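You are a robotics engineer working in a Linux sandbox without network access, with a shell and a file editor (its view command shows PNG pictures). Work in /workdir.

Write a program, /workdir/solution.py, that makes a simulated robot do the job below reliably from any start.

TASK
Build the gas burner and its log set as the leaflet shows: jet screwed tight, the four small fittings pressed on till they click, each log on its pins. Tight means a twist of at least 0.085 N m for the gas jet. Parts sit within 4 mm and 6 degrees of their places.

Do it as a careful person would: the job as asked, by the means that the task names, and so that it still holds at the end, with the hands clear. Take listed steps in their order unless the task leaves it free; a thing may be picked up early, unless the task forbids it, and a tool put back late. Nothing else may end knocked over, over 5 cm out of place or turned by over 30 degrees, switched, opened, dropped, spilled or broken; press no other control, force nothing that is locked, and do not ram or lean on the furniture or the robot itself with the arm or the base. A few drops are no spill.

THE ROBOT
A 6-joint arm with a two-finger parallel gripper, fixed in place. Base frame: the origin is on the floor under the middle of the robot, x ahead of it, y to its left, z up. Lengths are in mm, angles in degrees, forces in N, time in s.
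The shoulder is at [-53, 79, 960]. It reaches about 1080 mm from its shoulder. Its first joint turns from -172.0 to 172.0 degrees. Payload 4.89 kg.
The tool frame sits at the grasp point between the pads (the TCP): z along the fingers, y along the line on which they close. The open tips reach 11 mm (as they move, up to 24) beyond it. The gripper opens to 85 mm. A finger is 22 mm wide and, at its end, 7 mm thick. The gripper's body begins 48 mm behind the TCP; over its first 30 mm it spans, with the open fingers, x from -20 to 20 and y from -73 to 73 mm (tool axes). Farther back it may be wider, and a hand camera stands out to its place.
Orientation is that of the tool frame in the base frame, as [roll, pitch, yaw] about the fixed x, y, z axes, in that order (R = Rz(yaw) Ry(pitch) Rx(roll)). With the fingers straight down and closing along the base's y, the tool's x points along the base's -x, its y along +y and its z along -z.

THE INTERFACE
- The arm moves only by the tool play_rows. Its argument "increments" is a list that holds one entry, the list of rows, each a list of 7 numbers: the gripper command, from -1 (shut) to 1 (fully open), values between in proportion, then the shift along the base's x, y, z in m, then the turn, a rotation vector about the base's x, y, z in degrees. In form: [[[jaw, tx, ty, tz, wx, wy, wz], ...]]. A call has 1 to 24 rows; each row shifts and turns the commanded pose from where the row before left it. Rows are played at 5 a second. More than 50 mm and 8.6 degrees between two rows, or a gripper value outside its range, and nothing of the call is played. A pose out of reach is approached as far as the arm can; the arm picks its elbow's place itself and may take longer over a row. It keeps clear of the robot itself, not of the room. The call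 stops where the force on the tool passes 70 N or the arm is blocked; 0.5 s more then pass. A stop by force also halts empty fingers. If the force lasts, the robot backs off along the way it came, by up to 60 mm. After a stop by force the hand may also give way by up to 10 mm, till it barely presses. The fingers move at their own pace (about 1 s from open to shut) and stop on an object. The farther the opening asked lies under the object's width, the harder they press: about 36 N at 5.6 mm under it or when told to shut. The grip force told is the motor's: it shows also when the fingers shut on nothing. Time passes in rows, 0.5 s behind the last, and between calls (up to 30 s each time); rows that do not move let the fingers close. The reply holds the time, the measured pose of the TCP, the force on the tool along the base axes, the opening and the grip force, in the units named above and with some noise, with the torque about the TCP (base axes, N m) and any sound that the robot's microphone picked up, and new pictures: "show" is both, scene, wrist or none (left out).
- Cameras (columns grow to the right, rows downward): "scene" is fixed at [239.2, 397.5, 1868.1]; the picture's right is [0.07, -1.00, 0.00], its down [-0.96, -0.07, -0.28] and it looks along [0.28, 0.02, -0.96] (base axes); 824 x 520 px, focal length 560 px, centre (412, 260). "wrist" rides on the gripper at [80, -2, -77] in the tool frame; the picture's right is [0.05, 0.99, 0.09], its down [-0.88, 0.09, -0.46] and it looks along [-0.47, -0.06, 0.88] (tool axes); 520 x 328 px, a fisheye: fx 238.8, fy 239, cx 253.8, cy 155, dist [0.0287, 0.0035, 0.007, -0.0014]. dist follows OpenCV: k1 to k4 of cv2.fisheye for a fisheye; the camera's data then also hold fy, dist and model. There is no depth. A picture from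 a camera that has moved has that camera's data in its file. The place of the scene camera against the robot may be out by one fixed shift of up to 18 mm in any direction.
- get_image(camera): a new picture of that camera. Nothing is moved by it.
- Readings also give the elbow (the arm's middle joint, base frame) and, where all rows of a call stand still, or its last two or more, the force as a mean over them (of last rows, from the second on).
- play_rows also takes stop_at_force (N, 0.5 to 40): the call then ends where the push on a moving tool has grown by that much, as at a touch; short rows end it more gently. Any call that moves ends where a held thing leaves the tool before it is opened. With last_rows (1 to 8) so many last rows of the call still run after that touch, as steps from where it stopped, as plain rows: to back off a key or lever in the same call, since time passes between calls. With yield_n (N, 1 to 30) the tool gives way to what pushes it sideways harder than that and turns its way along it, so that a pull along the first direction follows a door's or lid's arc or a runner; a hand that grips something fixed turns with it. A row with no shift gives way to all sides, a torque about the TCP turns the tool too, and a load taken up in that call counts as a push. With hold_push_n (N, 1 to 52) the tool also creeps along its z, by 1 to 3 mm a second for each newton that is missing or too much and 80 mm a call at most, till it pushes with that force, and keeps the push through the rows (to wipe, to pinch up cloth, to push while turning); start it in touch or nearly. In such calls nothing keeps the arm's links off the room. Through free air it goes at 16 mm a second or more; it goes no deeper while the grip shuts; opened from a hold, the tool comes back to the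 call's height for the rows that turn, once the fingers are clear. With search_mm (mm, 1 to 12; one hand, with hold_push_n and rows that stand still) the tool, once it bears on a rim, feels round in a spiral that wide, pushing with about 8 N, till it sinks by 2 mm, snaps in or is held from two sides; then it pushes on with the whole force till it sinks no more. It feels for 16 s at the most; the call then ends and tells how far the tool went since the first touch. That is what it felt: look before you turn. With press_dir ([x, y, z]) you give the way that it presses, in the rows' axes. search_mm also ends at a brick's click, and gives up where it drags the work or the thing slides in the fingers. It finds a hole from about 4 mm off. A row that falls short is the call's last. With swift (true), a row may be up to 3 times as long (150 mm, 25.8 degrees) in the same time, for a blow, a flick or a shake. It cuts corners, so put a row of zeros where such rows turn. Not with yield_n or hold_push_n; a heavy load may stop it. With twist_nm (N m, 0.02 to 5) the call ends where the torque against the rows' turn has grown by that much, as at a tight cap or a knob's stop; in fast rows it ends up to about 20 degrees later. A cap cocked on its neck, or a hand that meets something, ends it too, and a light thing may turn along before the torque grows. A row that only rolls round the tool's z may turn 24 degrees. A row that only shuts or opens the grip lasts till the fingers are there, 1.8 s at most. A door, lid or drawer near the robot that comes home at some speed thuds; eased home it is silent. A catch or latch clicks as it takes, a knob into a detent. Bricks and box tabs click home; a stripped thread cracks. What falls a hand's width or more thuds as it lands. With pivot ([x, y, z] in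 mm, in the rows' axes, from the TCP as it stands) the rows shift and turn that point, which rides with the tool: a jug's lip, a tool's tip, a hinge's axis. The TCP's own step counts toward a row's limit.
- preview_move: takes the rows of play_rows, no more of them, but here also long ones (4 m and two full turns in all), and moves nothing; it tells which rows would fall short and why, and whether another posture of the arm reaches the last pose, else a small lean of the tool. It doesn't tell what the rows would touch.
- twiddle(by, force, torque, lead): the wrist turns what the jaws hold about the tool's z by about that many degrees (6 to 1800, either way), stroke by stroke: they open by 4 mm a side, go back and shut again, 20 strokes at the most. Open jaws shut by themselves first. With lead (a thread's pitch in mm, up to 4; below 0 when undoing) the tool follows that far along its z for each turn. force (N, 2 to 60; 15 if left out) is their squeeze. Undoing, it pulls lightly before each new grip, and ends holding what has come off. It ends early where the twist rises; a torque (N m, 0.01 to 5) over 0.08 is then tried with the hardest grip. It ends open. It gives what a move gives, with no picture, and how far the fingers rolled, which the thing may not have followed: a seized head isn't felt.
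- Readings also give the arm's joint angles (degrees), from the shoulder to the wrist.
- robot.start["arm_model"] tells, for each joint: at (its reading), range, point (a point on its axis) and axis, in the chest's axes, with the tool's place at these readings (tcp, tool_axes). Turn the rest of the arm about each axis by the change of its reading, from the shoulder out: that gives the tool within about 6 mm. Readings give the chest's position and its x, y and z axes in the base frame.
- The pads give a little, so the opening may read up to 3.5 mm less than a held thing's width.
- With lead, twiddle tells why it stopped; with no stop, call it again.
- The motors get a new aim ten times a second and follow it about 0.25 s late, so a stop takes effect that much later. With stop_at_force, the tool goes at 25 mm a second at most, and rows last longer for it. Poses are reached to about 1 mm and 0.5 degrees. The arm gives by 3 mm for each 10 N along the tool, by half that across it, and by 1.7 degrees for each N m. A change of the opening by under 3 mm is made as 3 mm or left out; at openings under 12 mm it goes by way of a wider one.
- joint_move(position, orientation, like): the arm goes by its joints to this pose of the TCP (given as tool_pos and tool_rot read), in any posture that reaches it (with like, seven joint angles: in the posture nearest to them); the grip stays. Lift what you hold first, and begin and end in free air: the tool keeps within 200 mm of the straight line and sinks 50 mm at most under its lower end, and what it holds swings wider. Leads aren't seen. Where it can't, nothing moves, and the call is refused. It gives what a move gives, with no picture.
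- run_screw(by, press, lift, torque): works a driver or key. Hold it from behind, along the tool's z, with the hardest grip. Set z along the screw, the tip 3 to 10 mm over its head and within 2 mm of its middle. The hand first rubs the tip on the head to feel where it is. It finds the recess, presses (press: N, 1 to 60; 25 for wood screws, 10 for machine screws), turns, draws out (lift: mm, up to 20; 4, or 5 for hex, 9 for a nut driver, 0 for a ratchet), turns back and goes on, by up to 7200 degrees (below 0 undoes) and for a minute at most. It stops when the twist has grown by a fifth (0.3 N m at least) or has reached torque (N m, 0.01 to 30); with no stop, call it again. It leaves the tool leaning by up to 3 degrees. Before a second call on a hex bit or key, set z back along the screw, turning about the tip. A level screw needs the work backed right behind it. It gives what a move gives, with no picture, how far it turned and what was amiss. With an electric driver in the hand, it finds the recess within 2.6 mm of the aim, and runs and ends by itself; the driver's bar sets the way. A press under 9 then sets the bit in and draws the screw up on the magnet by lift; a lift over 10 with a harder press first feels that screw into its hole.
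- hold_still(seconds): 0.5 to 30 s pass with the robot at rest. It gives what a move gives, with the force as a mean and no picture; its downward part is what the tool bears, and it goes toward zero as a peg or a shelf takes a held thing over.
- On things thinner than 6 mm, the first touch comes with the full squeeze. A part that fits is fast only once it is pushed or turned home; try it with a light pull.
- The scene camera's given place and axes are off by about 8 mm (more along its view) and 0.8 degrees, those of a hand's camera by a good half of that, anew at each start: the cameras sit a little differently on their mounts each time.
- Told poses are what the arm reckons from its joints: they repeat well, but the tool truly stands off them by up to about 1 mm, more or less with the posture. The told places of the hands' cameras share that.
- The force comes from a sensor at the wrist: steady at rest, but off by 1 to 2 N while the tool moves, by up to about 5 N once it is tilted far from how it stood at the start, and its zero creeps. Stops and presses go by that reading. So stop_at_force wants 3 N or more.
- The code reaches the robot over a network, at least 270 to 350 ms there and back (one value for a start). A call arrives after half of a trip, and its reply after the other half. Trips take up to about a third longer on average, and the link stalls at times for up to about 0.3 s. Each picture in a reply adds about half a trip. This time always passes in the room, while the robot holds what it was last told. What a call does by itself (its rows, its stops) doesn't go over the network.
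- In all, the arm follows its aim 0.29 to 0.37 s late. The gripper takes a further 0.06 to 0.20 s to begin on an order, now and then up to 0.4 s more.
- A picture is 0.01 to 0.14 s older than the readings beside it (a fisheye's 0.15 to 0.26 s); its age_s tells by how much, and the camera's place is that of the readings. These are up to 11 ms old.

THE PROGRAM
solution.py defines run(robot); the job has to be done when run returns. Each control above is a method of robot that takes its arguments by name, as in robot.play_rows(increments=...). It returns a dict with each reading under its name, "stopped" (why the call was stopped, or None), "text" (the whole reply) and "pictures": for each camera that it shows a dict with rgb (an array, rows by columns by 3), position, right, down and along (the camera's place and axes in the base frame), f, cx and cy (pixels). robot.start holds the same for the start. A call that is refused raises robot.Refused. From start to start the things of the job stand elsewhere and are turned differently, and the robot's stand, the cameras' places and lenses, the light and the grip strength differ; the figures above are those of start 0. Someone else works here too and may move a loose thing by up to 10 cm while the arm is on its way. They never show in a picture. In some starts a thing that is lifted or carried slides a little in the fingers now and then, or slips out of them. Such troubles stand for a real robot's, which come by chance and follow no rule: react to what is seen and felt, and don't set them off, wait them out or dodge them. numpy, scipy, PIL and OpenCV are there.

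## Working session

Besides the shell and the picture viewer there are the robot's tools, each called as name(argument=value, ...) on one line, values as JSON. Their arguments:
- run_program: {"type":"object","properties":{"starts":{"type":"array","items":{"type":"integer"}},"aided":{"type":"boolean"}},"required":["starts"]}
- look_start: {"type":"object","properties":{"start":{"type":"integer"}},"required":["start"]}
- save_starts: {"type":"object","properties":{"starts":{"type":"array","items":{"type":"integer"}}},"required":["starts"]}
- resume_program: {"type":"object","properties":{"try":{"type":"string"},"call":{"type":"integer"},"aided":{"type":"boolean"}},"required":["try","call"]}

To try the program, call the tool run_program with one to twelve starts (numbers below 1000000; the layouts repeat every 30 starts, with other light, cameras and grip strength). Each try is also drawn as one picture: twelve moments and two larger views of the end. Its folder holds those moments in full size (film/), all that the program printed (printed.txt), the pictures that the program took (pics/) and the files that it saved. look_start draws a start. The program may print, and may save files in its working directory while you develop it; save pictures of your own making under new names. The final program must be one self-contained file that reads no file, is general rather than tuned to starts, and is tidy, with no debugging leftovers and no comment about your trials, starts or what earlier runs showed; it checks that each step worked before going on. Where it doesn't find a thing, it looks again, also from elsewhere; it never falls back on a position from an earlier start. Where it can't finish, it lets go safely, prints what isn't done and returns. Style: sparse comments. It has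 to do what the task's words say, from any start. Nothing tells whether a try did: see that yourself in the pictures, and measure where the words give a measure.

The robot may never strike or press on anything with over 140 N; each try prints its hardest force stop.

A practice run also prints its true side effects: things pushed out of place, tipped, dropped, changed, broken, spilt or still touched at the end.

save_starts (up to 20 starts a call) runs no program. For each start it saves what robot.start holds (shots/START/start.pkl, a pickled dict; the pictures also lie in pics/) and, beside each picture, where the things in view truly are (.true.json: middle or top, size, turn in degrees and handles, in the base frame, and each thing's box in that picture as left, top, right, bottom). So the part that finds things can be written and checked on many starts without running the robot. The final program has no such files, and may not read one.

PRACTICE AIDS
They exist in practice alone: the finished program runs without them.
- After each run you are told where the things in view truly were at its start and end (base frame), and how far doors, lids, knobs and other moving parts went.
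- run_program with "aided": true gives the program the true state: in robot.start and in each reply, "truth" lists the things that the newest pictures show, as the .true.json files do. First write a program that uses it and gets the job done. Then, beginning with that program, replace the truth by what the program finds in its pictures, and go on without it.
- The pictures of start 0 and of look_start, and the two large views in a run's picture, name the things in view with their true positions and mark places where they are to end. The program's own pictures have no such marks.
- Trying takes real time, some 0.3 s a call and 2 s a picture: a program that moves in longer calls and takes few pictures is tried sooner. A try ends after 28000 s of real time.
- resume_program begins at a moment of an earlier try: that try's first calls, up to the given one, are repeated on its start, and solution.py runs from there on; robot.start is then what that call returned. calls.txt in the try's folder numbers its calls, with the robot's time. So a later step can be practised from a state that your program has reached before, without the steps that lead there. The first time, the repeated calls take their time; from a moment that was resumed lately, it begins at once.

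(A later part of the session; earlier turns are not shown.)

```bash
cd /workdir && cat dev/src/08_hands.py
```

```text
# ---------------------------------------------------------------- handling

# A part's place in the pan's frame, and how far above it the part is clear of its pins.
Place = namedtuple('Place', 'name x y z yaw entry')
PLACES = [
    Place('gas jet', -122, SPINE, 22.2, None, 8),
    Place('burner bar', 0, SPINE, 34, 0, 12),
    *[Place(name, x, STUD_ROW, 20.2, None, 10) for name, x in STUDS.items()],
    *[Place('grate bar', x, SPINE, DECK, 90, 14) for x in (-80, 80)],
    Place('ash log', 0, SPINE - 45, 71, 0, 22.5),
    Place('oak log', 0, SPINE + 45, 71, 0, 22.5),
    Place('birch log', -79, SPINE, 105.2, 115, 15),
    Place('birch log', 79, SPINE, 105.2, 65, 15),
    Place('charred log', 0, SPINE, 105.2, 90, 15),
]
HANDY = 6, 9
PADS = np.array([0, 0, 16])
# Shifts and turns, in the tool's axes, by which a part may have slid between the pads.
SLIDES = [(0, 0, 0, 0, 4.5, 0), (0, 0, 0, 0, -4.5, 0), (0, 0, 3.5, 0, 0, 0), (0, 0, 7, 0, 0, 0)]
WIDE_SLIDES = [(x, 0, z, 0, tip, 0) for tip in (0, 6, -6, 12, -12) for x in range(-8, 9, 4) for z in (-4, 0, 5, 10)]


def squared(held):
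    """The pose in the hand of a part whose flat sides have laid themselves against the pads."""
    side = held[:3, abs(held[1, :3]).argmax()]
    return pose(PADS, swing(side * np.sign(side[1]), (0, 1, 0))) @ pose(-PADS) @ held


class Hands(Bench):
    def grip(self, thing, grasp):
        """Takes hold of a part if it is still where it was seen."""
        arm, held, before = self.arm, inverse(grasp.T) @ thing.T, thing.middle()
        arm.jaws(grasp.opening)
        self.go(backed(grasp.T, 35))
        view = arm.look()
        agree = settle(thing, [view], self.scenery(thing), 2, shifts=() if thing.name in SMALL else (-3.5, 3.5))
        note('last look', agree, thing.middle() - before, off(thing))  #DBG
        draw(view, [(thing.shape, thing.T)], 'last')  #DBG
        if agree < (0.25 if thing.fell else 0.4 * self.rigour) or norm(thing.middle() - before) > 5:
            return False
        T = shifted(grasp.T, thing.middle() - before)
        arm.trim(backed(T, 35))
        if not arm.slide(T[:3, 3] - arm.T[:3, 3], 5, 7):
            arm.trim(T)
            held = shifted(held, (T[:3, 3] - arm.T[:3, 3]) @ T[:3, :3] * (1, 0, 1))
            arm.jaws(0)
            note('gripped', arm.width, arm.force, arm.T[:3, 3] - T[:3, 3])  #DBG
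            if abs(arm.width + 1 - HOLDS[thing.name].width) < (14 if roll_of(thing) else 4):
                flat = thing.name in ('grate bar', 'burner bar')
                self.load, self.held, arm.holding = thing, squared(held) if flat else held, arm.width
                arm.slide(25 * UP, 8)
                note('lifted', arm.width, arm.force, arm.torque)  #DBG
                return True
            arm.jaws(grasp.opening)
        arm.line(backed(T, 40))
        return False

    def release(self, margin=5):
        """Opens the fingers a little and draws the hand back."""
        arm, thing = self.arm, self.load
        thing.T, arm.holding, self.load = arm.T @ self.held, 0, None
        arm.jaws(max(arm.width, HOLDS[thing.name].width) + 2 * margin)
        arm.line(backed(arm.T, 40), 10)

    def put(self, T):
        """Sets the held part down on the table."""
        arm = self.arm
        self.go(shifted(T, 30 * UP) @ inverse(self.held))
        self.measure(arm.look())
        arm.trim(shifted(T, 25 * UP) @ inverse(self.held))
        arm.slide(-19 * UP, 4, 4) or arm.slide(-8 * UP, 1.5, 3)
        note('put', (arm.T @ self.held)[2, 3] - T[2, 3], arm.force)  #DBG
        self.release()

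    def recover(self):
        """Frees the hand after a step that went wrong."""
        arm, thing = self.arm, self.load
        arm.play([np.zeros(6)] * 5)
        if thing and arm.width > 2:
            arm.slide(30 * UP, 4, 25)
            self.put(thing.T)
        elif thing:
            self.reckon_fall(thing)
        arm.line(raised(arm.T, 50))

    def reckon_fall(self, thing):
        """Guesses where a part that slipped has landed: on its pins, or on whatever lay under it."""
        T, seat, room = self.arm.T @ self.held, self.nearest_seat(self.place_for(thing)), self.room()
        fall, self.load = apply(T, thing.shape.middle) - thing.middle(), None
        if norm((T - seat)[:2, 3]) < (4 if thing.name in SMALL else 10):
            thing.T = seat
            self.mounted.append(thing)
            return
        thing.T, thing.fell = shifted(thing.T, fall * (1, 1, 0)), True
        thing.spin(bearing(T[:3, 0]) - bearing(thing.T[:3, 0]))
        while thing.name not in SMALL and room.gap(thing.shape.boxes, thing.T, False) < 0:
            thing.T = shifted(thing.T, 5 * UP)

    def free_spots(self, thing, shun):
        """Places on the table with room round them, the best first."""
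        chart = Chart(self.table.area, 10, 20)
        free = np.uint8(chart.within)
        inset = cv2.distanceTransform(free, cv2.DIST_L2, 5) * chart.step
        for other in self.room(thing).things:
            cells = (apply(other.T, other.shape.points)[:, :2] - chart.xy[0, 0]) / chart.step
            cv2.fillConvexPoly(free, cv2.convexHull(np.int32(cells)), 0)
        free[~chart.within] = 1
        space = cv2.distanceTransform(free, cv2.DIST_L2, 5) * chart.step
        strain = np.maximum(abs(norm(chart.xy - SHOULDER[:2], axis=2) - 650) - 130, 0)
        score = 50 + np.minimum(space, 100) + 0.5 * np.minimum(inset, 120) - 0.5 * strain \
            - 0.03 * norm(chart.xy - thing.middle()[:2], axis=2)
        for point in shun:
            score -= np.maximum(220 - norm(chart.xy - point[:2], axis=2), 0)
        score[(inset < 50) | (space < 35)] = 0
        return [np.r_[chart.xy[at], self.table.height] for at, worth in chart.peaks(score, 25, 55) if worth > 0]

    def ways(self, thing):
        """The grasps that suit the mounting of a part."""
        options = grasps(thing, self.table.height)
        if thing.name not in SMALL and thing.T[2, 2] < 0.99:
            return []
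        if thing.name == 'gas jet':
            return [g for g in options if g.T[2, 2] < -0.999]
        if thing.name == 'burner bar':
            tab = apply(thing.T, (122, 0, 12))
            return [g for g in options if 55 < apply(inverse(g.T), tab)[0] < 88]
        return options

    def stages(self, thing, shun):
        """Poses on the table from which the part can well be taken to its place."""
        R = thing.T[:3, :3] if thing.name in STUDS else np.eye(3)
        R = ry(90) if R[2, 2] < -0.8 else R
        place, lie = self.place_for(thing), resting(thing.name, R)
        options = self.ways(Thing(thing.name, shifted(lie, self.table.height * UP)))
        room, found, settings = self.room(thing), [], {}
        # A part that has rolled over is turned back by no more than 55 degrees at a time.
        laid = resting(thing.name, R @ rx(roll_of(thing) - np.clip(roll_of(thing), -55, 55)))
        for spot, yaw in itertools.product(self.free_spots(thing, shun), range(0, 360, 30)):
            move = pose(spot, rz(yaw)) @ pose(-self.table.height * UP)
            there = Thing(thing.name, pose(spot, rz(yaw)) @ lie)
            if self.table.inset(there) > 20 \
                    and all(room.gap(thing.shape.boxes, shifted(there.T, h * UP), False) > 12 for h in (0, 25, 50)):
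                onward = plan(Room(self.table, room.things + [there]), there, self.seats(place),
                              [g._replace(T=move @ g.T) for g in options], HANDY[thing.name in SMALL], settings)
                found += [pose(spot, rz(yaw)) @ laid] * bool(onward)
            if len(found) > 7:
                break
        return found

    def fetch(self, thing, shun=()):
        """Moves a part to where it is easier to take, or first what is in the way."""
        rolls = (20, -20, 10, -10, 0) if roll_of(thing) else (0, 10, -10)
        stages, options = self.stages(thing, shun), grasps(thing, self.table.height, rolls)
        others = [t for t in self.loose() if t is not thing and not shun]
        far = norm((thing.middle() - SHOULDER)[:2]) > 750
        if found := plan(self.room(), thing, stages, options):
            note('fetch', thing.name, len(stages), found.cost, posture(found.grasp.T).round(), found.seat[:3, 3])  #DBG
            if self.grip(thing, found.grasp):
                self.put(found.seat)
        elif found := plan(self.room(*others), thing, stages, options):
            self.make_way(others, [found.grasp.T, backed(found.grasp.T, 40)], found.grasp.opening)
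        elif far and (stroke := raking(self.room(thing), thing)):
            self.rake(thing, *stroke)
        elif far and (stroke := raking(self.room(thing, *others), thing)):
            self.make_way(others, [stroke[0], shifted(*stroke)], 0)
        else:
            raise Trouble(f'the {thing.name} cannot be reached')

    def make_way(self, things, poses, opening):
        thing = max(things, key=lambda t: tightness(Room(self.table, [t]), poses, opening))
        note('TROUBLE', 'in the way', thing.name)  #DBG
        self.locate(thing)
        self.fetch(thing, [poses[0][:3, 3], *linkage(posture(poses[0]))[1]])

    def rake(self, thing, T, pull):
        """Draws a part that lies too far out nearer with the shut fingers."""
        arm = self.arm
        note('rake', thing.name, posture(T).round(), pull)  #DBG
        arm.jaws(0)
        self.go(backed(T, 40))
        arm.trim(backed(T, 40))
        arm.slide(T[:3, 3] - arm.T[:3, 3], 4, 4)
        arm.slide(pull, 4, 20)
        note('raked', arm.force, arm.T[:3, 3] - T[:3, 3])  #DBG
        arm.line(shifted(backed(arm.T, 15), 25 * UP), 10)
        thing.T = shifted(thing.T, pull * (1 if thing.name in SMALL else 0.5))

    def place_for(self, thing):
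        return [p for p in PLACES if p.name == thing.name][sum(t.name == thing.name for t in self.mounted)]

    def measure(self, view, widely=True):
        """Fits the held part, which may have slid or tipped between the pads, to a picture."""
        tool, thing = self.arm.T, self.load
        others = () if thing.name in SMALL else self.scenery(thing)
        keep(self, 'measure')  #DBG

        def fit(starts):
            return fit_pose(thing.shape, tool @ self.held, [view], (0.5, 0.6, 1, 0.7, 1, 1), others,
                            tool[:3, :3], (5, 4, 3, 2, 1.5), apply(tool, PADS), starts)

        T, agree = fit(SLIDES[2:] if thing.name in SQUAT else SLIDES)
        wide = None  #DBG
        if widely and agree < 0.5 and (wide := fit(WIDE_SLIDES))[1] > max(0.5, agree + 0.15):
            T, agree = wide
        held = inverse(tool) @ T  #DBG
        note('measure', 100 if wide else 4, apply(held, thing.shape.middle) - apply(self.held, thing.shape.middle), turn_vector(held[:3, :3] @ self.held[:3, :3].T), agree, off(Thing(thing.name, T)))  #DBG
        if agree > (0.35 if widely else 0.5) * self.rigour:
            self.held = inverse(tool) @ T
        return agree > 0.35 * self.rigour

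    def seats(self, place):
        yaws = range(0, 360, 15) if place.yaw is None else [place.yaw + a for a in (0, 180)]
        loose = pose(4 * UP if place.name in STUDS else (0, 0, 0))
        return [self.pan.T @ loose @ pose(place[1:4], rz(a)) for a in yaws[:1 if place.name == 'burner bar' else None]]

    def nearest_seat(self, place):
        """The seat that asks the least turn of the held part."""
        R = (self.arm.T @ self.held)[:3, :3]
        if place.yaw is None:
            return pose(apply(self.pan.T, place[1:4]), swing(R[:, 2], UP) @ R)
        return max(self.seats(place), key=lambda seat: seat[:3, 0] @ R[:, 0])

    def align(self, place, clear):
        """Brings the held part over its pins by sight, that far clear of them."""
        arm, high = self.arm, clear > 20
        for _ in range(3):
            view = arm.look()
            self.register(view)
            seen = self.measure(view, high)
            draw(view, [(self.load.shape, arm.T @ self.held), (self.assembly(), self.pan.T)], 'align')  #DBG
            if high and not seen:
                raise Trouble('the part does not sit in the fingers as it should')
            goal = shifted(self.nearest_seat(place), (place.entry + clear) * UP) @ inverse(self.held)
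            far = norm(goal[:3, 3] - arm.T[:3, 3])
            arm.trim(goal)
            note('aligned', far, arm.T[:3, 3] - goal[:3, 3], turn_vector(arm.T[:3, :3] @ goal[:3, :3].T))  #DBG
            if far < 1.5:
                break

    def height(self, place):
        """How far the held part is above its seat."""
        return (self.arm.T @ self.held)[2, 3] - self.pan.T[2, 3] - place.z
```

```bash
cd /workdir && cat dev/src/09_job.py; cat dev/src/06_grasps.py
```

```text
# ---------------------------------------------------------------- the job

# The fingers' opening, and the height on a fitting at which their tips bear when they press it on.
PRESS = {'pilot hood': (0, 36), 'spark electrode': (5, 28.6), 'flame sensor': (0, 44), 'igniter button': (0, 21.2)}
# Offsets along and across the pads at which a part is tried; before each zero it is aligned anew.
PROBES = (0, 0), (0, 0), (2, 0), (-2, 0), (0, 0), (0, 1.8), (0, -1.8), (4, 0), (-4, 0)


class Job(Hands):
    done, tight = 0, False

    def take(self, place):
        """Gets a part into the hand in a way that suits its place; returns the seat to make for."""
        if not any(t.name == place.name for t in self.loose()) \
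                and not any(self.discover(place.name, self.overview(*arc), SURE / 2) for arc in ARCS):
            raise Trouble(f'the {place.name} is not to be seen')
        thing = min((t for t in self.loose() if t.name == place.name),
                    key=lambda t: norm(t.middle() - self.pan.middle()))
        for _ in range(8):
            self.locate(thing)
            found = plan(self.room(), thing, self.seats(place), self.ways(thing), HANDY[thing.name in SMALL] + 2)
            if not found:
                self.fetch(thing)
                continue
            note('plan', thing.name, found.cost, posture(found.grasp.T).round(), posture(found.seat @ inverse(thing.T) @ found.grasp.T).round())  #DBG
            if self.grip(thing, found.grasp):
                return found.seat
        raise Trouble(f'the {thing.name} could not be taken')

    def ease(self, place):
        """Lowers the held part, giving way to the pins' chamfers; tells whether it went on."""
        arm, still = self.arm, [np.zeros(6)] * 2
        arm.play(still)
        force, torque = arm.force, arm.torque
        if not arm.slide(-(self.height(place) + 4.5) * UP, 1.5, 4):
            return False
        for _ in range(16):
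            push, wrench = arm.force - force, (arm.torque - torque)[2]
            note('ease', self.height(place), push, arm.torque - torque)  #DBG
            if self.height(place) < (5 if place.name == 'gas jet' else 2):
                break
            aside = np.round(unit(push[:2])) * (norm(push[:2]) > max(1.2, 0.35 * push[2]))
            veer = 0.5 * np.sign(wrench) * (place.yaw is not None and abs(wrench) > 0.1)
            step = np.r_[aside, -1.5 * (push[2] < 5), 0, 0, veer]
            if not step.any():
                break
            arm.play([step] + still)
        arm.slide(max(0, (arm.force - force)[2] / 2.5 - 0.5) * UP, 3)
        return (1 if place.name == 'gas jet' else -3) < self.height(place) < max(5.5, place.entry - 7)

    def lower(self, place):
        """Feels the held part onto its pins."""
        arm = self.arm
        across = unit(arm.T[:3, 1] * (1, 1, 0))
        for a, b in PROBES:
            if not (a or b):
                self.align(place, 3)
            miss = a * np.cross(across, UP) + b * across
            note('try', a, b)  #DBG
            arm.trim(shifted(self.nearest_seat(place), miss + (place.entry + 3) * UP) @ inverse(self.held))
            if self.ease(place):
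                return
            arm.slide((place.entry + 3 - self.height(place)) * UP, 3)
        raise Trouble(f'the {place.name} does not go onto its place')

    def screw(self, thing):
        """Runs the jet down its thread, then turns on till the wrist feels it stand fast."""
        arm, flats = self.arm, apply(thing.T, (0, 0, 5 + tip_reach(18)))
        arm.jaws(30)
        above = pose(flats + 30 * UP, hand_axes(bearing(arm.T[:3, 0])))
        self.go(above)
        arm.trim(above)
        arm.slide(flats - arm.T[:3, 3], 4, 5)
        for _ in range(4):
            if arm.read(self.robot.twiddle(by=1500, force=15, torque=0.12, lead=1)):
                slack = arm.torque[2]
                arm.jaws(0)
                for _ in range(25 * (arm.width > 15)):
                    arm.play([(0, 0, 0, 0, 0, -1), np.zeros(6), np.zeros(6)])
                    note('twist', arm.torque[2] - slack)  #DBG
                    if arm.torque[2] - slack > 0.2:
                        print(f'gas jet: tightened with {arm.torque[2] - slack:.2f} N m')
                        self.tight = True
                        break
            arm.jaws(30)
            if self.tight:
                break
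            arm.slide(flats - 2 * UP - arm.T[:3, 3], 4, 5)
        arm.line(backed(arm.T, 40), 10)

    def clicked(self):
        return self.arm.heard.rfind('snap') > self.arm.heard.rfind('pop')

    def press(self, thing):
        """Presses a fitting down with the fingertips till it clicks."""
        arm, (opening, height) = self.arm, PRESS[thing.name]
        top = apply(thing.T, (0, 0, height))
        arm.jaws(opening)
        side, room = bearing(arm.T[:3, 0]), self.room(thing)
        poses = [pose(top + tip_reach(opening) * UP, hand_axes(side + a)) for a in range(-180, 180, 15)]
        T = min(poses, key=lambda T: tightness(room, [T], opening) + angle_between(T[:3, 0], heading(side)) / 90)
        self.go(shifted(T, 25 * UP))
        arm.trim(shifted(T, 15 * UP))
        arm.slide(-19 * UP, 2, 5)
        note('touched', arm.T[:3, 3] - T[:3, 3], arm.force)  #DBG
        for _ in range(10):
            if self.clicked() or arm.force[2] > 52 or arm.T[2, 3] < T[2, 3] - 6:
                break
            arm.play([(0, 0, -1.5, 0, 0, 0)] * 2 + [np.zeros(6)])
            note('pressing', arm.T[:3, 3] - T[:3, 3], arm.force)  #DBG
        for _ in range(5):
            if arm.force[2] > 6:
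                arm.play([(0, 0, (arm.force[2] - 3) / 3, 0, 0, 0), np.zeros(6)])
        arm.jaws(16)
        arm.slide(25 * UP, 6)

    def mount(self, place):
        """Takes the part, puts it on its place and lets go."""
        arm = self.arm
        seat = self.take(place)
        thing, arm.heard = self.load, ''
        self.go(shifted(seat, (place.entry + 28) * UP) @ inverse(self.held))
        self.align(place, 28)
        arm.trim(shifted(self.nearest_seat(place), (place.entry + 3) * UP) @ inverse(self.held))
        snapshot(self)  #DBG
        self.lower(place)
        seat = self.nearest_seat(place)
        self.release()
        thing.T = seat
        self.mounted.append(thing)

    def in_place(self, thing):
        """Tells whether a slanting look from some side shows the part where it belongs."""
        side = bearing(self.arm.T[:3, 0])
        for veer in (0, 60, 120, 200, 280):
            view = self.view_of(thing.middle(), 175 + 0.5 * thing.shape.radius, side + veer, -10)
            self.register(view)
            keep(self, f'check{self.things.index(thing)}')  #DBG
            turns = [(0, 0, 0, 0, 0, a) for a in (15, 30, 45) if thing.name == 'gas jet']
            T, agree = fit_pose(thing.shape, thing.T, [view], (1, 1, 1, 1, 1, 1), self.scenery(thing), starts=turns)
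            miss = apply(T, thing.shape.middle) - thing.middle()
            note('check', thing.name, miss, turn_vector(thing.T[:3, :3].T @ T[:3, :3]), agree, off(thing))  #DBG
            draw(view, [(thing.shape, T)], 'check')  #DBG
            if agree > (0.45 if thing.name in ('grate bar', 'ash log') else 0.6) and norm(miss) < 3.5:
                return True
        return False

    def build(self, place):
        """Does one step of the leaflet, anew if it goes wrong."""
        for attempt in range(6):
            self.rigour = min(1.0, 1.1 - 0.1 * attempt)
            try:
                if attempt:
                    self.recover()
                if len(self.mounted) == self.done:
                    self.mount(place)
                thing = self.mounted[-1]
                if place.name in PRESS:
                    self.press(thing)
                elif not self.tight:
                    self.screw(thing)
                if not self.in_place(thing):
                    self.mounted.pop().fell = True
                    raise Trouble('it is not on its place')
                if not self.tight or place.name in PRESS and not self.clicked():
                    raise Trouble('it is not fast yet')
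                self.done += 1
                snapshot(self)  #DBG
                return
            except (Trouble, ValueError, self.robot.Refused) as trouble:
                print(f'{place.name}: {trouble}')
                note('TROUBLE', place.name, trouble)  #DBG
        raise Trouble(f'the {place.name} could not be mounted')

    def stand_clear(self):
        """Sets down what is still in the hand and lifts the hand away."""
        arm = self.arm
        if self.load:
            with suppress(Trouble):
                self.recover()
        arm.holding = 0
        if self.load:
            arm.slide((self.table.height - arm.T[2, 3]) * UP, 4, 5)
            self.release()
        arm.line(raised(arm.T, max(0, SHOULDER[2] + 60 - arm.T[2, 3])))


def run(robot):
    robot = Spy(robot)  #DBG
    job = Job(robot)
    try:
        job.survey()
        snapshot(job)  #DBG
        for place in PLACES:
            job.build(place)
        print('The burner and its log set are built.')
    except Exception as trouble:
        print(f'Stopped: {trouble}. Not done:', ', '.join(place.name for place in PLACES[job.done:]))
    job.stand_clear()
    judge(job)  #DBG
    snapshot(job)  #DBG
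# ---------------------------------------------------------------- grasps

# Width between the pads, the point to hold, and how far below it the fingertips may reach.
Hold = namedtuple('Hold', 'width contact depth')
HOLDS = {
    'gas jet': Hold(18, (0, 0, 8), 6),
    'igniter button': Hold(23.6, (0, 0, 11), 8.5),
    'pilot hood': Hold(16.8, (0, 0, 9.5), 7),
    'spark electrode': Hold(16.8, (0, 0, 10.5), 7),
    'flame sensor': Hold(16.6, (0, 0, 9), 7),
    'burner bar': Hold(25.6, (40, 0, 15), 7),
    'grate bar': Hold(17.4, (0, 0, 51), 8),
    'oak log': Hold(46, (0, 0, 14.6), 11),
    'ash log': Hold(40, (0, 0, 15), 11),
    'birch log': Hold(28.6, (0, 0, 10.8), 8),
    'charred log': Hold(28.8, (0, 0, 10.8), 8),
}
Grasp = namedtuple('Grasp', 'cost T opening')
Plan = namedtuple('Plan', 'cost grasp seat')


def pad_pose(contact, R, along, depth, width, opening, floor):
    """The tool pose with axes R whose pads straddle a line through the contact, centred on it."""
    down = unit(R[:, 2] - (R[:, 2] @ along) * along)
    lean = R[:, 2] @ along
    slope = max(abs(lean), 1e-3) / (R[:, 2] @ down)
    corner = np.array([11 * np.sign(R[:, 0] @ down), 0, tip_reach(width)])
    if abs(lean) < 1e-3:
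        corner[0] = 0

    def placed(h):
        span = -h * slope + min(h / slope, 22 / (R[:, 2] @ down) - h * slope)
        return pose(contact + h * down - along * np.sign(lean) * (abs(lean) >= 1e-3) * span / 2 - R @ corner, R)

    lowest = min(corners(hand_boxes(round(w))[:4], placed(depth))[:, 2].min() for w in (width, opening))
    depth += min(0, lowest - floor) / -down[2]
    return placed(depth), depth


def grasps(thing, floor, rolls=(0,)):
    """Ways to take a part as it lies, the handiest first; the first of the rolls is preferred."""
    hold, T = HOLDS[thing.name], thing.T
    floor += DECK * (apply(T, thing.shape.points)[:, 2].min() > floor + DECK - 4)
    small, upright = thing.name in SMALL, abs(T[2, 2]) > 0.8
    by_leg = thing.name == 'grate bar' and not upright
    pitches = (0, 15, -15, 25, -25, 35, -35, 40, -40, 45, -45, 50, -50, 55, -55, 60, -60)
    if small and upright:
        lines = [heading(bearing(T[:3, 0]) + a) for a in range(30, 390, 60 if thing.name == 'gas jet' else 20)]
    else:
        lines = [sign * T[:3, 2 if small or by_leg else 0] for sign in (1, -1)]
    shifts = (0,) if small else (0, -12, 12, -25, 25, -40, 40)
    spots = [(np.add(hold.contact, (x, 0, 0)), abs(x) / 8) for x in shifts]
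    if by_leg:
        spots = [((leg, 0, z), 0) for leg in (-68, 68) for z in (18, 13)]
    out = []
    for along, pitch, (spot, cost), roll, margin in itertools.product(lines, pitches, spots, rolls, (7, 4)):
        across = unit(np.cross(along, UP))
        R = np.array([along, across, np.cross(along, across)]).T @ rx(roll) @ ry(pitch)
        contact, opening = apply(T, spot), hold.width + 2 * margin
        for _ in range(3):
            grasp, depth = pad_pose(contact, R, along, hold.depth + abs(pitch) / 15, hold.width, opening, floor + 1.8)
            if not small or upright or R[:, 2] @ T[:3, 2] > -0.3:
                break
            # The fingertips must not reach far past the foot of a part that is to be stood up.
            tips = corners(hand_boxes(round(hold.width))[:2], inverse(T) @ grasp)
            contact = contact - T[:3, 2] * (2.5 + tips[:, 2].min())
        if depth > 3:
            cost += abs(pitch) / 15 + abs(abs(roll) - rolls[0]) / 4 + (7 - margin) / 2
            out.append(Grasp(cost + max(0, 6 - depth), grasp, opening))
    return sorted(out, key=lambda g: g.cost)


def tightness(room, poses, opening):
    """A cost for how close the hand comes to things at these poses; infinite where it cannot go."""
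    cost = 0
    for T in poses:
        body = room.body_gap(T, opening) if reachable(T) else 0
        finger = room.finger_gap(T, opening) if body > 5 else 0
        if finger < 1:
            return np.inf
        cost = max(cost, max(0, 16 - body) / 3 + max(0, 4 - finger) * 1.5)
    return cost


def awkwardness(T):
    """A cost for setting a part down with the hand at this pose."""
    if not reachable(T):
        return np.inf
    q = posture(T)
    return abs(q[3]) / 20 + abs(q[4] - 90) / 20 + max(0, abs(q[5]) - 130) / 10 + 8 * max(0, -T[2, 0])


def setting(room, name, held, seats, limit):
    """The cost and number of the handiest seat for a part that is held so."""
    best, opening = (limit, None), HOLDS[name].width + 9
    for cost, k in sorted((awkwardness(seat @ held), k) for k, seat in enumerate(seats)):
        if cost >= best[0]:
            break
        there, T = Room(room.table, room.things + [Thing(name, seats[k])]), seats[k] @ held
        cost += max(tightness(there, [T], opening), tightness(room, [shifted(T, 25 * UP)], opening))
        best = min(best, (cost, k), key=lambda b: b[0])
    return best


def plan(room, thing, seats, options, limit=30, settings=None):
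    """The best of the grasps that serve both to take the part and to put it on one of the seats."""
    rest = Room(room.table, [t for t in room.things if t is not thing])
    best, settings, most = None, {} if settings is None else settings, limit
    for k, grasp in enumerate(options):
        if grasp.cost + settings.get(k, [0])[0] >= limit or not reachable(grasp.T):
            continue
        held = inverse(thing.T) @ grasp.T
        if any(seat[2, :3] @ held[:3, 2] < -0.4 for seat in seats):
            cost = grasp.cost + tightness(room, [backed(grasp.T, d) for d in (0, 20, 40)], grasp.opening)
            if cost < limit and k not in settings:
                settings[k] = setting(rest, thing.name, held, seats, most - grasp.cost)
            if cost < limit and settings[k][1] is not None and cost + settings[k][0] < limit:
                limit = cost + settings[k][0]
                best = Plan(limit, grasp, seats[settings[k][1]])
    return best


def raking(room, thing):
    """The pose in which the shut fingers hook behind a part, and the pull that brings it nearer."""
    skin, tip, best = apply(thing.T, thing.shape.skin()), tip_reach(0), (np.inf, None)
    inset = min(40, room.table.inset(thing) - 5)
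    arms = [0] if thing.name in SMALL else np.array([-0.6, 0.6, -0.3, 0.3]) * thing.shape.radius
    for arm, veer in itertools.product(arms, (0, 10, -10, 20, -20, 35, -35)):
        spot = apply(thing.T, HOLDS[thing.name].contact) + arm * thing.T[:3, 0]
        out = heading(bearing(spot - SHOULDER) + veer)
        lane = skin[abs((skin - spot) @ np.cross(out, UP)) < 12]
        stops = (Thing(thing.name, shifted(thing.T, -d * out)) for d in range(20, 90, 10))
        free = len(list(itertools.takewhile(
            lambda t: room.gap(t.shape.boxes, t.T, False) > 3 and room.table.inset(t) > inset, stops)))
        for lean, lap, camera in itertools.product(range(10, 60, 5), (16, 10, 6), (1, -1)):
            cost = lean / 10 + abs(veer) / 15 - lap / 3 - free - abs(arm) / 15
            if not free or cost >= best[0]:
                continue
            R = hand_axes(bearing(camera * out), camera * lean)
            back = camera * R[:, 0]
            touch = lane[(lane @ back).argmax()]
            touch = touch + 2.5 * back - ((touch - spot) @ R[:, 1]) * R[:, 1]
            lap = min(lap, (touch[2] - room.table.height - 2.5) / -R[2, 2])
            T, pull = pose(touch + 11 * back + (lap - tip) * R[:, 2], R), -10 * (free + 1) * out
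            cost += tightness(room, [T, backed(T, 40), shifted(T, pull / 2), shifted(T, pull)], 0)
            best = min(best, (cost, (T, pull)), key=lambda b: b[0])
    return best[1]
```

```bash
cd /workdir && cat dev/src/04_finding.py dev/src/05_arm.py
```

```text
# ---------------------------------------------------------------- finding things

# Mean and spread of log brightness against the table, and of log red/green and green/blue against the pan.
TONES = {
    'white': ((0.28, 0.03, 0.07), (0.22, 0.03, 0.04)),
    'shine': ((0.06, 0.01, 0.04), (0.22, 0.025, 0.035)),
    'paper': ((-0.05, 0.03, 0.08), (0.35, 0.03, 0.045)),
    'ash': ((-0.40, 0.07, 0.09), (0.25, 0.035, 0.045)),
    'pan': ((-0.55, 0.0, 0.0), (0.17, 0.02, 0.025)),
    'iron': ((-1.0, 0.04, 0.05), (0.22, 0.04, 0.06)),
    'oak': ((-0.79, 0.27, 0.30), (0.24, 0.05, 0.10)),
    'wood': ((-0.15, 0.23, 0.30), (0.22, 0.05, 0.11)),
    'brass': ((-0.50, 0.26, 0.72), (0.36, 0.08, 0.22)),
    'copper': ((-0.59, 0.55, 0.57), (0.34, 0.12, 0.22)),
    'red': ((-0.59, 0.96, 0.09), (0.25, 0.16, 0.20)),
}


class Palette:
    """Tells the kit's materials from the table, in the light and colour cast of this camera."""

    def __init__(self, pan, views):
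        around = np.stack(np.meshgrid(np.arange(-190, 191, 5.0), np.arange(-140, 141, 5.0), [DECK]), -1)
        beyond = np.maximum(abs(around[..., 0]) - 155, abs(around[..., 1]) - 107)
        deck, table = [np.median(np.vstack([v.shades_at(apply(pan, around[zone])) for v in views]), axis=0)
                       for zone in (beyond < -10, beyond > 20)]
        self.neutral, self.table = deck * (0, 1, 1), (table - deck) * (0, 1, 1)
        self.level = table[0]

    def chance(self, view, tone):
        """Per pixel, how likely it shows this material (or the table)."""
        if not view.chances:
            shades = view.shades - np.float32(self.neutral)
            grain = cv2.GaussianBlur(abs(cv2.Laplacian(cv2.GaussianBlur(shades[..., 0], (0, 0), 1), -1)), (0, 0), 1.5)
            plain = (view.mask() > 0) & (abs(shades[::2, ::2, 1:] - self.table[1:]) < (0.035, 0.05)).all(2)
            level, smooth = self.level, np.percentile(grain, 30)
            if plain.sum() > 800:
                level, smooth = np.percentile(shades[::2, ::2, 0][plain], 60), np.median(grain[::2, ::2][plain])
            shades[..., 0] -= level

            def density(mean, spread):
                d = ((shades - np.float32(mean)) / np.float32(spread)) ** 2 @ np.ones(3, np.float32)
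                return (1 + d / 12) ** -7.5 / np.float32(np.prod(spread))

            table = density(self.table, (0.15, 0.02, 0.032)) \
                + 0.1 * density(self.table - (0.35, 0, 0), (0.2, 0.028, 0.05))
            # The table top is smooth, bark is not.
            table /= np.clip(2 * grain / (smooth + 1e-6) - 2, 1, 4)
            kinds = {name: 0.3 * density(*TONES[name]) for name in TONES}
            kit = sum(kinds.values())
            view.chances = {name: np.float16(own / (0.9 * own + 0.1 * kit + table + 0.5))
                            for name, own in kinds.items()}
            view.chances['table'] = np.float16(table / (table + kit + 0.5))
        return np.float32(view.chances[tone])


class Chart:
    """A level grid over a convex area, onto which pictures are laid."""

    def __init__(self, area, step, margin=0):
        low, high = area.min(0) - margin, area.max(0) + margin + step
        self.xy = np.dstack(np.meshgrid(np.arange(low[0], high[0], step), np.arange(low[1], high[1], step)))
        self.within = cv2.fillConvexPoly(np.zeros(self.xy.shape[:2], np.uint8), np.int32((area - low) / step), 1) > 0
        self.step = step

    def lay(self, views, images, masks, height):
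        """The mean of the images on the plane at this height; zero where none sees it."""
        rows, cols = self.within.shape
        coarse = np.dstack(np.meshgrid(np.arange(-2.5, cols + 6, 4), np.arange(-2.5, rows + 6, 4)))
        points = np.dstack([self.xy[0, 0] + coarse * self.step, np.full(coarse.shape[:2], height)])
        total, weights = 0, 0.02
        for view, image, mask in zip(views, images, masks):
            found = np.dstack([view.project(points), unit(points - view.T[:3, 3])[..., 2] ** 4])
            found = cv2.resize(np.float32(found), None, fx=4, fy=4)[4:4 + rows, 4:4 + cols]
            weight = sample(mask, found[..., :2] / 2) * found[..., 2]
            total = total + np.atleast_3d(sample(image, found[..., :2])) * weight[..., None]
            weights = weights + weight
        return total / weights[..., None]

    def peaks(self, score, count, apart):
        score = np.where(self.within, score, -9)
        for _ in range(count):
            at = np.unravel_index(score.argmax(), score.shape)
            yield at, score[at]
            score[norm(self.xy - self.xy[at], axis=2) < apart] = -9


def disc(centre, radius):
    return np.array([centre[:2] + radius * heading(a)[:2] for a in range(0, 360, 30)])


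def resting(name, R):
    """The pose of a part that is turned by R, lies on the plane z = 0 and has its middle over the origin."""
    shape = SHAPES[name]
    return pose([*-(R @ shape.middle)[:2], -(shape.points @ R.T)[:, 2].min()], R)


SMALL = 'gas jet', 'igniter button', 'pilot hood', 'spark electrode', 'flame sensor'
SQUAT = 'gas jet', 'igniter button'
TOP_LOGS = 'birch log', 'charred log'
# Allowance for the parts whose colour is close to the table's.
FAINT = {'ash log': 1.4, 'birch log': 1.2}
# The ways in which a part may lie, the usual one first.
LIES = {
    'gas jet': [np.eye(3), ry(90)],
    'igniter button': [np.eye(3), ry(90), ry(180)],
    'pilot hood': [ry(89), np.eye(3)],
    'spark electrode': [ry(90), np.eye(3)],
    'flame sensor': [ry(101), np.eye(3)],
    'grate bar': [np.eye(3), rx(98)],
    'burner bar': [rx(a) for a in (0, 90, -90, 180)],
    'oak log': [rx(a) for a in (0, 48, 90, 126)],
    'ash log': [rx(a) for a in (0, 52, 90, 123)],
    'birch log': [rx(a) for a in (0, 52, 90, 129)],
    'charred log': [rx(a) for a in (0, 52, 90, 129)],
}


def propped(thing):
    """Whether a part may rest on something other than the table."""
    return thing.name == 'burner bar' or thing.fell and thing.name not in SMALL


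def roll_of(thing):
    """How far a log or the burner bar has rolled over."""
    angle = np.degrees(np.arctan2(thing.T[2, 1], thing.T[2, 2]))
    return angle if abs(angle) > 30 and thing.name not in (*SMALL, 'grate bar') else 0


def bark(thing, view):
    """The pattern along the upper side of a top log."""
    x, y = np.meshgrid(np.arange(-38.0, 39), np.arange(-7.0, 8))
    points = apply(thing.T, np.dstack([x, y, np.full(x.shape, thing.shape.box[1, 2])]))
    strip = cv2.GaussianBlur(sample(view.shades, view.project(points))[..., 0], (0, 0), 1)
    strip = strip - strip.mean(0) - strip.mean(1, keepdims=True) + strip.mean()
    return strip / (norm(strip) + 1e-9)


@lru_cache(None)
def stencils(name, way, step):
    """Height of a part's widest section, and for each yaw that section and the rim round it."""
    shape, lie = SHAPES[name].core(), resting(name, LIES.get(name, [np.eye(3)])[way])
    n = int((norm(apply(lie, shape.points)[:, :2], axis=1).max() * 1.12 + 12) / step)
    grid = np.dstack(np.meshgrid(*[np.arange(-n, n + 1) * step] * 2))

    def section(T, height):
        return shape.holds(apply(inverse(T), np.dstack([grid, np.full(grid.shape[:2], height)])))

    heights = np.arange(1.5, 54, 2)
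    areas = np.array([section(lie, h).sum() for h in heights])
    height = heights[areas > 0.98 * areas.max()].mean()
    span = 360 if abs(lie[2, 2]) < 0.9 or name == 'burner bar' else 1 if name in SMALL else 180
    out = []
    for yaw in np.arange(0, span, 15 if name in SMALL else 5):
        inside = section(pose(R=rz(yaw)) @ lie, height)
        away = cv2.distanceTransform(np.uint8(~inside), cv2.DIST_L2, 5) * step
        depth = cv2.distanceTransform(np.uint8(inside), cv2.DIST_L2, 5).max() * step
        rim = (away > 3 + 0.06 * depth) & (away < 10 + 0.2 * depth)
        out.append((pose(R=rz(yaw)) @ lie, np.float32(inside / inside.sum()), np.float32(rim / rim.sum())))
    return height, out


def match(chart, name, way, floor, layer, count=3):
    """Candidate poses of a part; layer(height) tells where it looks like the part and like its surroundings."""
    height, turns = stencils(name, way, chart.step)
    like, unlike = cv2.split(layer(floor + height))
    best, which = np.full(like.shape, -9, np.float32), np.zeros(like.shape, int)
    for k, (_, inside, rim) in enumerate(turns):
        score = cv2.filter2D(like, -1, inside, borderType=0) + cv2.filter2D(unlike, -1, rim, borderType=0)
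        which[score > best] = k
        best = np.maximum(best, score)
    for at, score in chart.peaks(best, count, max(12, 0.3 * SHAPES[name].radius)):
        yield shifted(turns[which[at]][0], [*chart.xy[at], floor]), score


def find_pan(views, centre):
    """The pan's pose and the camera's error, from a dark grey oblong on a light, warm ground."""
    chart, images = Chart(disc(centre, 450), 6, 150), []
    for view in views:
        warm = view.shades @ np.float32([1, 1.5, 1.5])
        warm = np.clip(warm - np.percentile(warm[::2, ::2][view.mask() > 0], 70), -1, 0)
        images.append(np.dstack([-warm, warm]))
    masks = [v.mask() for v in views]
    found = []
    for T, _ in match(chart, 'burner pan', 0, centre[2], lambda z: chart.lay(views, images, masks, z)):
        for flip in (0, 180):
            found.append(calibrate(T @ pose(R=rz(flip)), views, np.eye(4)))
    return max(found, key=lambda f: f[2])


class Table:
    """The table top's height and outline, and the wall along its far edge."""

    def __init__(self, pan, views, palette):
        self.height, chart = pan[2, 3], Chart(disc(pan[:3, 3], 950), 5)
        bare = chart.lay(views, [palette.chance(v, 'table') for v in views], [v.mask() for v in views], self.height)
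        solid = cv2.morphologyEx(np.uint8(bare[..., 0] > 0.7), cv2.MORPH_OPEN, np.ones((5, 5)))
        _, labels, stats, _ = cv2.connectedComponentsWithStats(cv2.dilate(solid, np.ones((9, 9))))
        top = (labels == 1 + stats[1:, 4].argmax()) & (solid > 0)
        self.area = cv2.convexHull(np.float32(chart.xy[top]))[:, 0]
        a, b, c, _ = cv2.boxPoints(cv2.minAreaRect(self.area))
        back = unit(min(a - b, c - b, key=norm))
        back *= np.sign(back @ ((a + c) / 2 - SHOULDER[:2]))
        self.wall = np.r_[back, 0], (self.area @ back).max()

    def inset(self, thing):
        points = apply(thing.T, list(itertools.product(*thing.shape.box.T)))
        return min(cv2.pointPolygonTest(self.area, (float(x), float(y)), True) for x, y, _ in points)


def patches(name, views, palette, table, others):
    """Candidate poses of a large thing, from the patch that it hides of the table top."""
    chart = Chart(table.area, 5, 60)
    images = [1 - 2 * palette.chance(v, 'table') for v in views]
    hidden = chart.lay(views, images, [v.mask(others) for v in views], table.height)[..., 0] * chart.within
    return [T for T, _ in match(chart, name, 0, table.height, lambda z: np.dstack([hidden, -hidden]))]


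def find_leaflet(pan, views, palette, table):
    found = []
    for T in patches('leaflet', views, palette, table, [(pan.shape, pan.T)]):
        thing = Thing('leaflet', T)
        if T[:3, 1] @ (thing.middle() - SHOULDER) < 0:
            thing.spin(180)
        found.append((thing, settle(thing, views, (), 20, (9, 6, 4, 3, 2, 1.5))))
    return max(found, key=lambda f: f[1])[0]


def settle(thing, views, others=(), spread=6.0, reaches=(4, 3, 2, 1.5), shifts=()):
    """Refines the pose of a thing that lies still; returns the share of its outline that agrees."""
    tipping = (3, 4, 1.5) if propped(thing) and len(views) > 1 else (0.05, 0.05, 0.05)
    nudges = np.diag([1, 1, 0, 0, 0, 4])[[0, 1, 5] if thing.name in SMALL else [0]]
    thing.T, agree = fit_pose(thing.shape, thing.T, views, (spread, spread, *tipping, 10), others,
                              rz(bearing(thing.T[:3, 0])), reaches, starts=[d * n for d in shifts for n in nudges])
    return agree


def spins(name, T):
    """Turns of a lying part that its stencil hardly tells apart."""
    if abs(T[2, 2]) < 0.9:
        return range(0, 360, 30 if name in SQUAT else 180)
    return {'burner bar': (0, 180), 'gas jet': (0, 20, 40)}.get(name, (0,))


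def find(name, views, palette, floor, area, known, ways=(0,), fell=False, ground='table'):
    """The likeliest place of a part among what the known things leave uncovered, and its worth."""
    shape, others = SHAPES[name], [(t.shape, t.T) for t in known]
    chart = Chart(area, 2 if name in SMALL else 3.5, shape.radius)
    floor += 2 * (name == 'burner bar')
    masks, images = [v.mask(others) for v in views], []
    for view in views:
        own, bare = palette.chance(view, shape.tone), palette.chance(view, ground)
        images.append(np.dstack([own - bare, 0.5 * bare - own]))
    best, close = (None, 0), len(views) < 6
    for way in ways:
        for T, score in match(chart, name, way, floor, lambda z: chart.lay(views, images, masks, z), 5):
            # Upside down a part has the same outline, and is told only by its bore.
            score *= 1.08 if name in SMALL and T[2, 2] < -0.9 else FAINT.get(name, 1)
            if score < max(0.2, best[1]):
                break
            for angle in spins(name, T):
                thing = Thing(name, T, fell)
                thing.spin(angle)
                if name not in SMALL:
                    agree = settle(thing, views, others, 6, (7, 5, 3, 2, 1.5), (-5, 5, -10, 10, -16, 16) * close)
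                elif (agree := settle(thing, views, others, 6, (6, 4, 3, 2, 1.5))) < 0.85 and close:
                    # A glint may pass for an edge, so the fit is begun anew from round about.
                    agree = settle(thing, views, others, 3, (3, 2, 1.5), (-2, 2))
                best = max(best, (thing, score * agree), key=lambda b: b[1])
    return best


# ---------------------------------------------------------------- the arm

SHOULDER = np.array([60.0, 0.0, 960.0])
UPPER_ARM, FOREARM, SIDE_STEP, WRIST_LINK, TOOL_LENGTH = 425.0, 392.0, 134.0, 100.0, 242.0
STRETCH, FOLD = 814.0, 230.0
# Postures of which the arm has fallen short.
BARRED = []


def posture(T):
    """Base turn, wrist radius, TCP height and the three wrist angles that give a tool pose."""
    wrist = T[:3, 3] - TOOL_LENGTH * T[:3, 2] - SHOULDER
    base = bearing(wrist) - np.degrees(np.arcsin(min(1, SIDE_STEP / norm(wrist[:2]))))
    out, left = heading(base), heading(base + 90)
    link = unit(np.cross(T[:3, 2], left))
    spin = np.degrees(np.arctan2(T[:3, 1] @ link, -T[:3, 0] @ link))
    return np.array([base, (wrist - WRIST_LINK * link) @ out, T[2, 3],
                     np.degrees(np.arctan2(link[2], link @ out)), angle_between(T[:3, 2], left), spin])


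def linkage(q):
    """Tool axes and the three wrist joints' places, from the forearm on, of a posture."""
    base, radius, height, lift, sway, spin = q
    R = rz(base) @ ry(-lift) @ rx(90 - sway) @ ry(180) @ rz(spin)
    link = rz(base) @ ry(-lift)[:, 0]
    first = SHOULDER + radius * heading(base)
    first[2] = height - TOOL_LENGTH * R[2, 2] - WRIST_LINK * link[2]
    second = first + SIDE_STEP * heading(base + 90)
    return R, np.array([first, second, second + WRIST_LINK * link])


def tool_pose(q):
    """The tool pose of a posture, drawn in as far as the arm's length asks."""
    rise = linkage(q)[1][0, 2] - SHOULDER[2]
    R, joints = linkage([q[0], min(q[1], np.sqrt(max(STRETCH ** 2 - rise ** 2, 0))), *q[2:]])
    return pose(joints[2] + TOOL_LENGTH * R[:, 2], R)


def reachable(T):
    q = posture(T)
    base, radius, _, lift, sway, spin = q
    return FOLD < norm(linkage(q)[1][0] - SHOULDER) <= STRETCH + 0.01 and radius > max(150, 3 * abs(base) - 30) \
        and -108 < base < 120 and abs(lift) < 75 and 20 < sway < 160 and abs(spin) < 171 \
        and all(norm((q - other) / (15, 40, 80, 25, 30, 90)) > 1 for other in BARRED)


def between(A, B, step=45.0, angle=8.0):
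    """Poses along the straight way from A to B."""
    d, w = B[:3, 3] - A[:3, 3], turn_vector(B[:3, :3] @ A[:3, :3].T)
    n = max(1, int(np.ceil(max(norm(d) / step, norm(w) / angle))))
    return [pose(A[:3, 3] + d * k / n, turn(w * k / n) @ A[:3, :3]) for k in range(1, n + 1)]


def sweep(a, b):
    """Poses along the even change from one posture to another."""
    change = abs(b - a) * (14, 1, 1, 6, 6, 5.5)
    n = max(1, int(np.ceil(norm(change) / 38)))
    return [tool_pose(a + (b - a) * k / n) for k in range(1, n + 1)]


class Arm:
    def __init__(self, robot):
        self.robot, self.opening, self.mount = robot, 85.0, np.eye(4)
        self.heard, self.holding = '', 0
        BARRED.clear()
        self.read(robot.start)
        picture = robot.start['pictures'].get('wrist') or robot.get_image(camera='wrist')['pictures']['wrist']
        self.camera = inverse(self.T) @ View(picture).told

    def read(self, reply):
        self.T = pose(reply['tool_pos'], Rotation.from_euler('xyz', reply['tool_rot'], degrees=True).as_matrix())
        self.force, self.torque = np.array(reply['ft_force']), np.array(reply['ft_torque'])
        self.width = reply['width']
        self.heard += str(reply.get('heard', ''))
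        if self.holding and (self.width < self.holding - 5 or 'left the tool' in str(reply['stopped'])):
            self.holding = 0
            raise Trouble('the part slipped out of the fingers')
        return reply['stopped']

    def play(self, steps, **options):
        """Plays steps of shift and turn; returns why the arm stopped early, if it did."""
        jaw = float(np.clip(self.opening / 42.5 - 1, -1, 1))
        rows = [[jaw, *(float(v) / 1000 for v in s[:3]), *(float(v) for v in s[3:])] for s in steps]
        options.setdefault('show', 'none')
        for k in range(0, len(rows), 24):
            stop = self.read(self.robot.play_rows(increments=[rows[k:k + 24]], **options))
            if stop:
                return stop
        return None

    def follow(self, poses, **options):
        steps, last = [], self.T
        for target in poses:
            for T in between(last, target, 48.0, 8.4):
                steps.append([*(T[:3, 3] - last[:3, 3]), *turn_vector(T[:3, :3] @ last[:3, :3].T)])
                last = T
        return self.play(steps + [np.zeros(6)], **options)

    def line(self, T, step=20.0, **options):
        return self.follow(between(self.T, T, step, 5.0), **options)

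    def trim(self, T):
        """Takes out what is left of the error, in the whole steps that the arm resolves."""
        for _ in range(3):
            d, w = T[:3, 3] - self.T[:3, 3], turn_vector(T[:3, :3] @ self.T[:3, :3].T)
            step = np.r_[np.round(d) * (abs(d) > 0.62), np.round(2 * w) / 2 * (abs(w) > 0.3)]
            if not step.any():
                return
            n = int(max(norm(d) / 10, norm(w) / 3)) + 1
            self.play([step / n] * n + [np.zeros(6)])

    def slide(self, d, step, force=None):
        """A straight shift that ends early at a touch of the given force."""
        n = max(1, int(np.ceil(norm(d) / step - 1e-6)))
        options = {'stop_at_force': force} if force else {}
        return self.play([np.r_[np.asarray(d) / n, 0, 0, 0]] * n, **options)

    def jaws(self, opening):
        self.opening = opening
        return self.play([np.zeros(6)] * 3)

    def look(self):
        picture = self.robot.get_image(camera='wrist')['pictures']['wrist']
        return View(picture, self.T, self.width).again(self.mount)

    def aimed(self, target, distance, R):
        """The tool pose with axes R whose camera looks at the target."""
        return pose(target - R @ (self.camera[:3, 3] + distance * self.camera[:3, 2]), R)


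def backed(T, distance):
    return shifted(T, -distance * T[:3, 2])


def raised(T, height):
    return tool_pose(posture(shifted(T, height * UP)))


def hand_axes(side, pitch=0.0):
    """Fingers down with the camera toward the given bearing, then swung toward that side."""
    return rz(side) @ rx(180) @ ry(pitch)


# ---------------------------------------------------------------- clearance

def box_gap(boxes, points):
    """Least signed distance of the points from any of the boxes."""
    d = abs(points[:, None] - boxes.mean(1)) - (boxes[:, 1] - boxes[:, 0]) / 2
    return (norm(np.maximum(d, 0), axis=2) + np.minimum(d.max(2), 0)).min()


CORNERS = np.array(list(itertools.product((0, 1), repeat=3)))


def corners(boxes, T):
    return apply(T, boxes[:, CORNERS, (0, 1, 2)].reshape(-1, 3))


class Room:
    """The table, the wall behind it and what stands on it."""

    FAR = 30.0

    def __init__(self, table, things):
        self.table, self.things = table, things

    def bounds_gap(self, points, floor=True):
        gap = self.table.wall[1] - (points @ self.table.wall[0]).max()
        return min(gap, points[:, 2].min() - self.table.height) if floor else gap

    def gap(self, boxes, T, floor=True):
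        points, back = corners(boxes, T), inverse(T)
        gap = min(self.FAR, self.bounds_gap(points, floor))
        for thing in self.things:
            if gap < 0:
                break
            if box_gap(boxes, apply(back, thing.middle())[None]) - thing.shape.radius > gap:
                continue
            skin = apply(back @ thing.T, thing.shape.skin())
            skin = skin[((skin > boxes[:, 0].min(0) - gap) & (skin < boxes[:, 1].max(0) + gap)).all(1)]
            if len(skin):
                gap = min(gap, box_gap(boxes, skin))
            if gap < 4 and thing.shape.holds(apply(inverse(thing.T), points)).any():
                gap = min(gap, -1)
        return gap

    def arm_gap(self, T):
        first, second, third = linkage(posture(T))[1]
        inward = unit(SHOULDER - first)
        balls = np.array([first, second, third, (first + second) / 2, (second + third) / 2,
                          first + 90 * inward, first + 180 * inward])
        gap = min(self.FAR, self.bounds_gap(balls) - 65)
        for thing in self.things:
            if norm(balls - thing.middle(), axis=1).min() - thing.shape.radius - 65 < gap:
                skin = apply(thing.T, thing.shape.skin()[::3])
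                gap = min(gap, norm(skin[:, None] - balls, axis=2).min() - 65)
        return gap

    def finger_gap(self, T, width):
        return self.gap(hand_boxes(round(width))[:4], T, floor=False)

    def body_gap(self, T, width):
        return min(self.gap(hand_boxes(round(width))[4:], T), self.arm_gap(T))

    def hand_gap(self, T, width):
        return min(self.gap(hand_boxes(round(width)), T), self.arm_gap(T))
```

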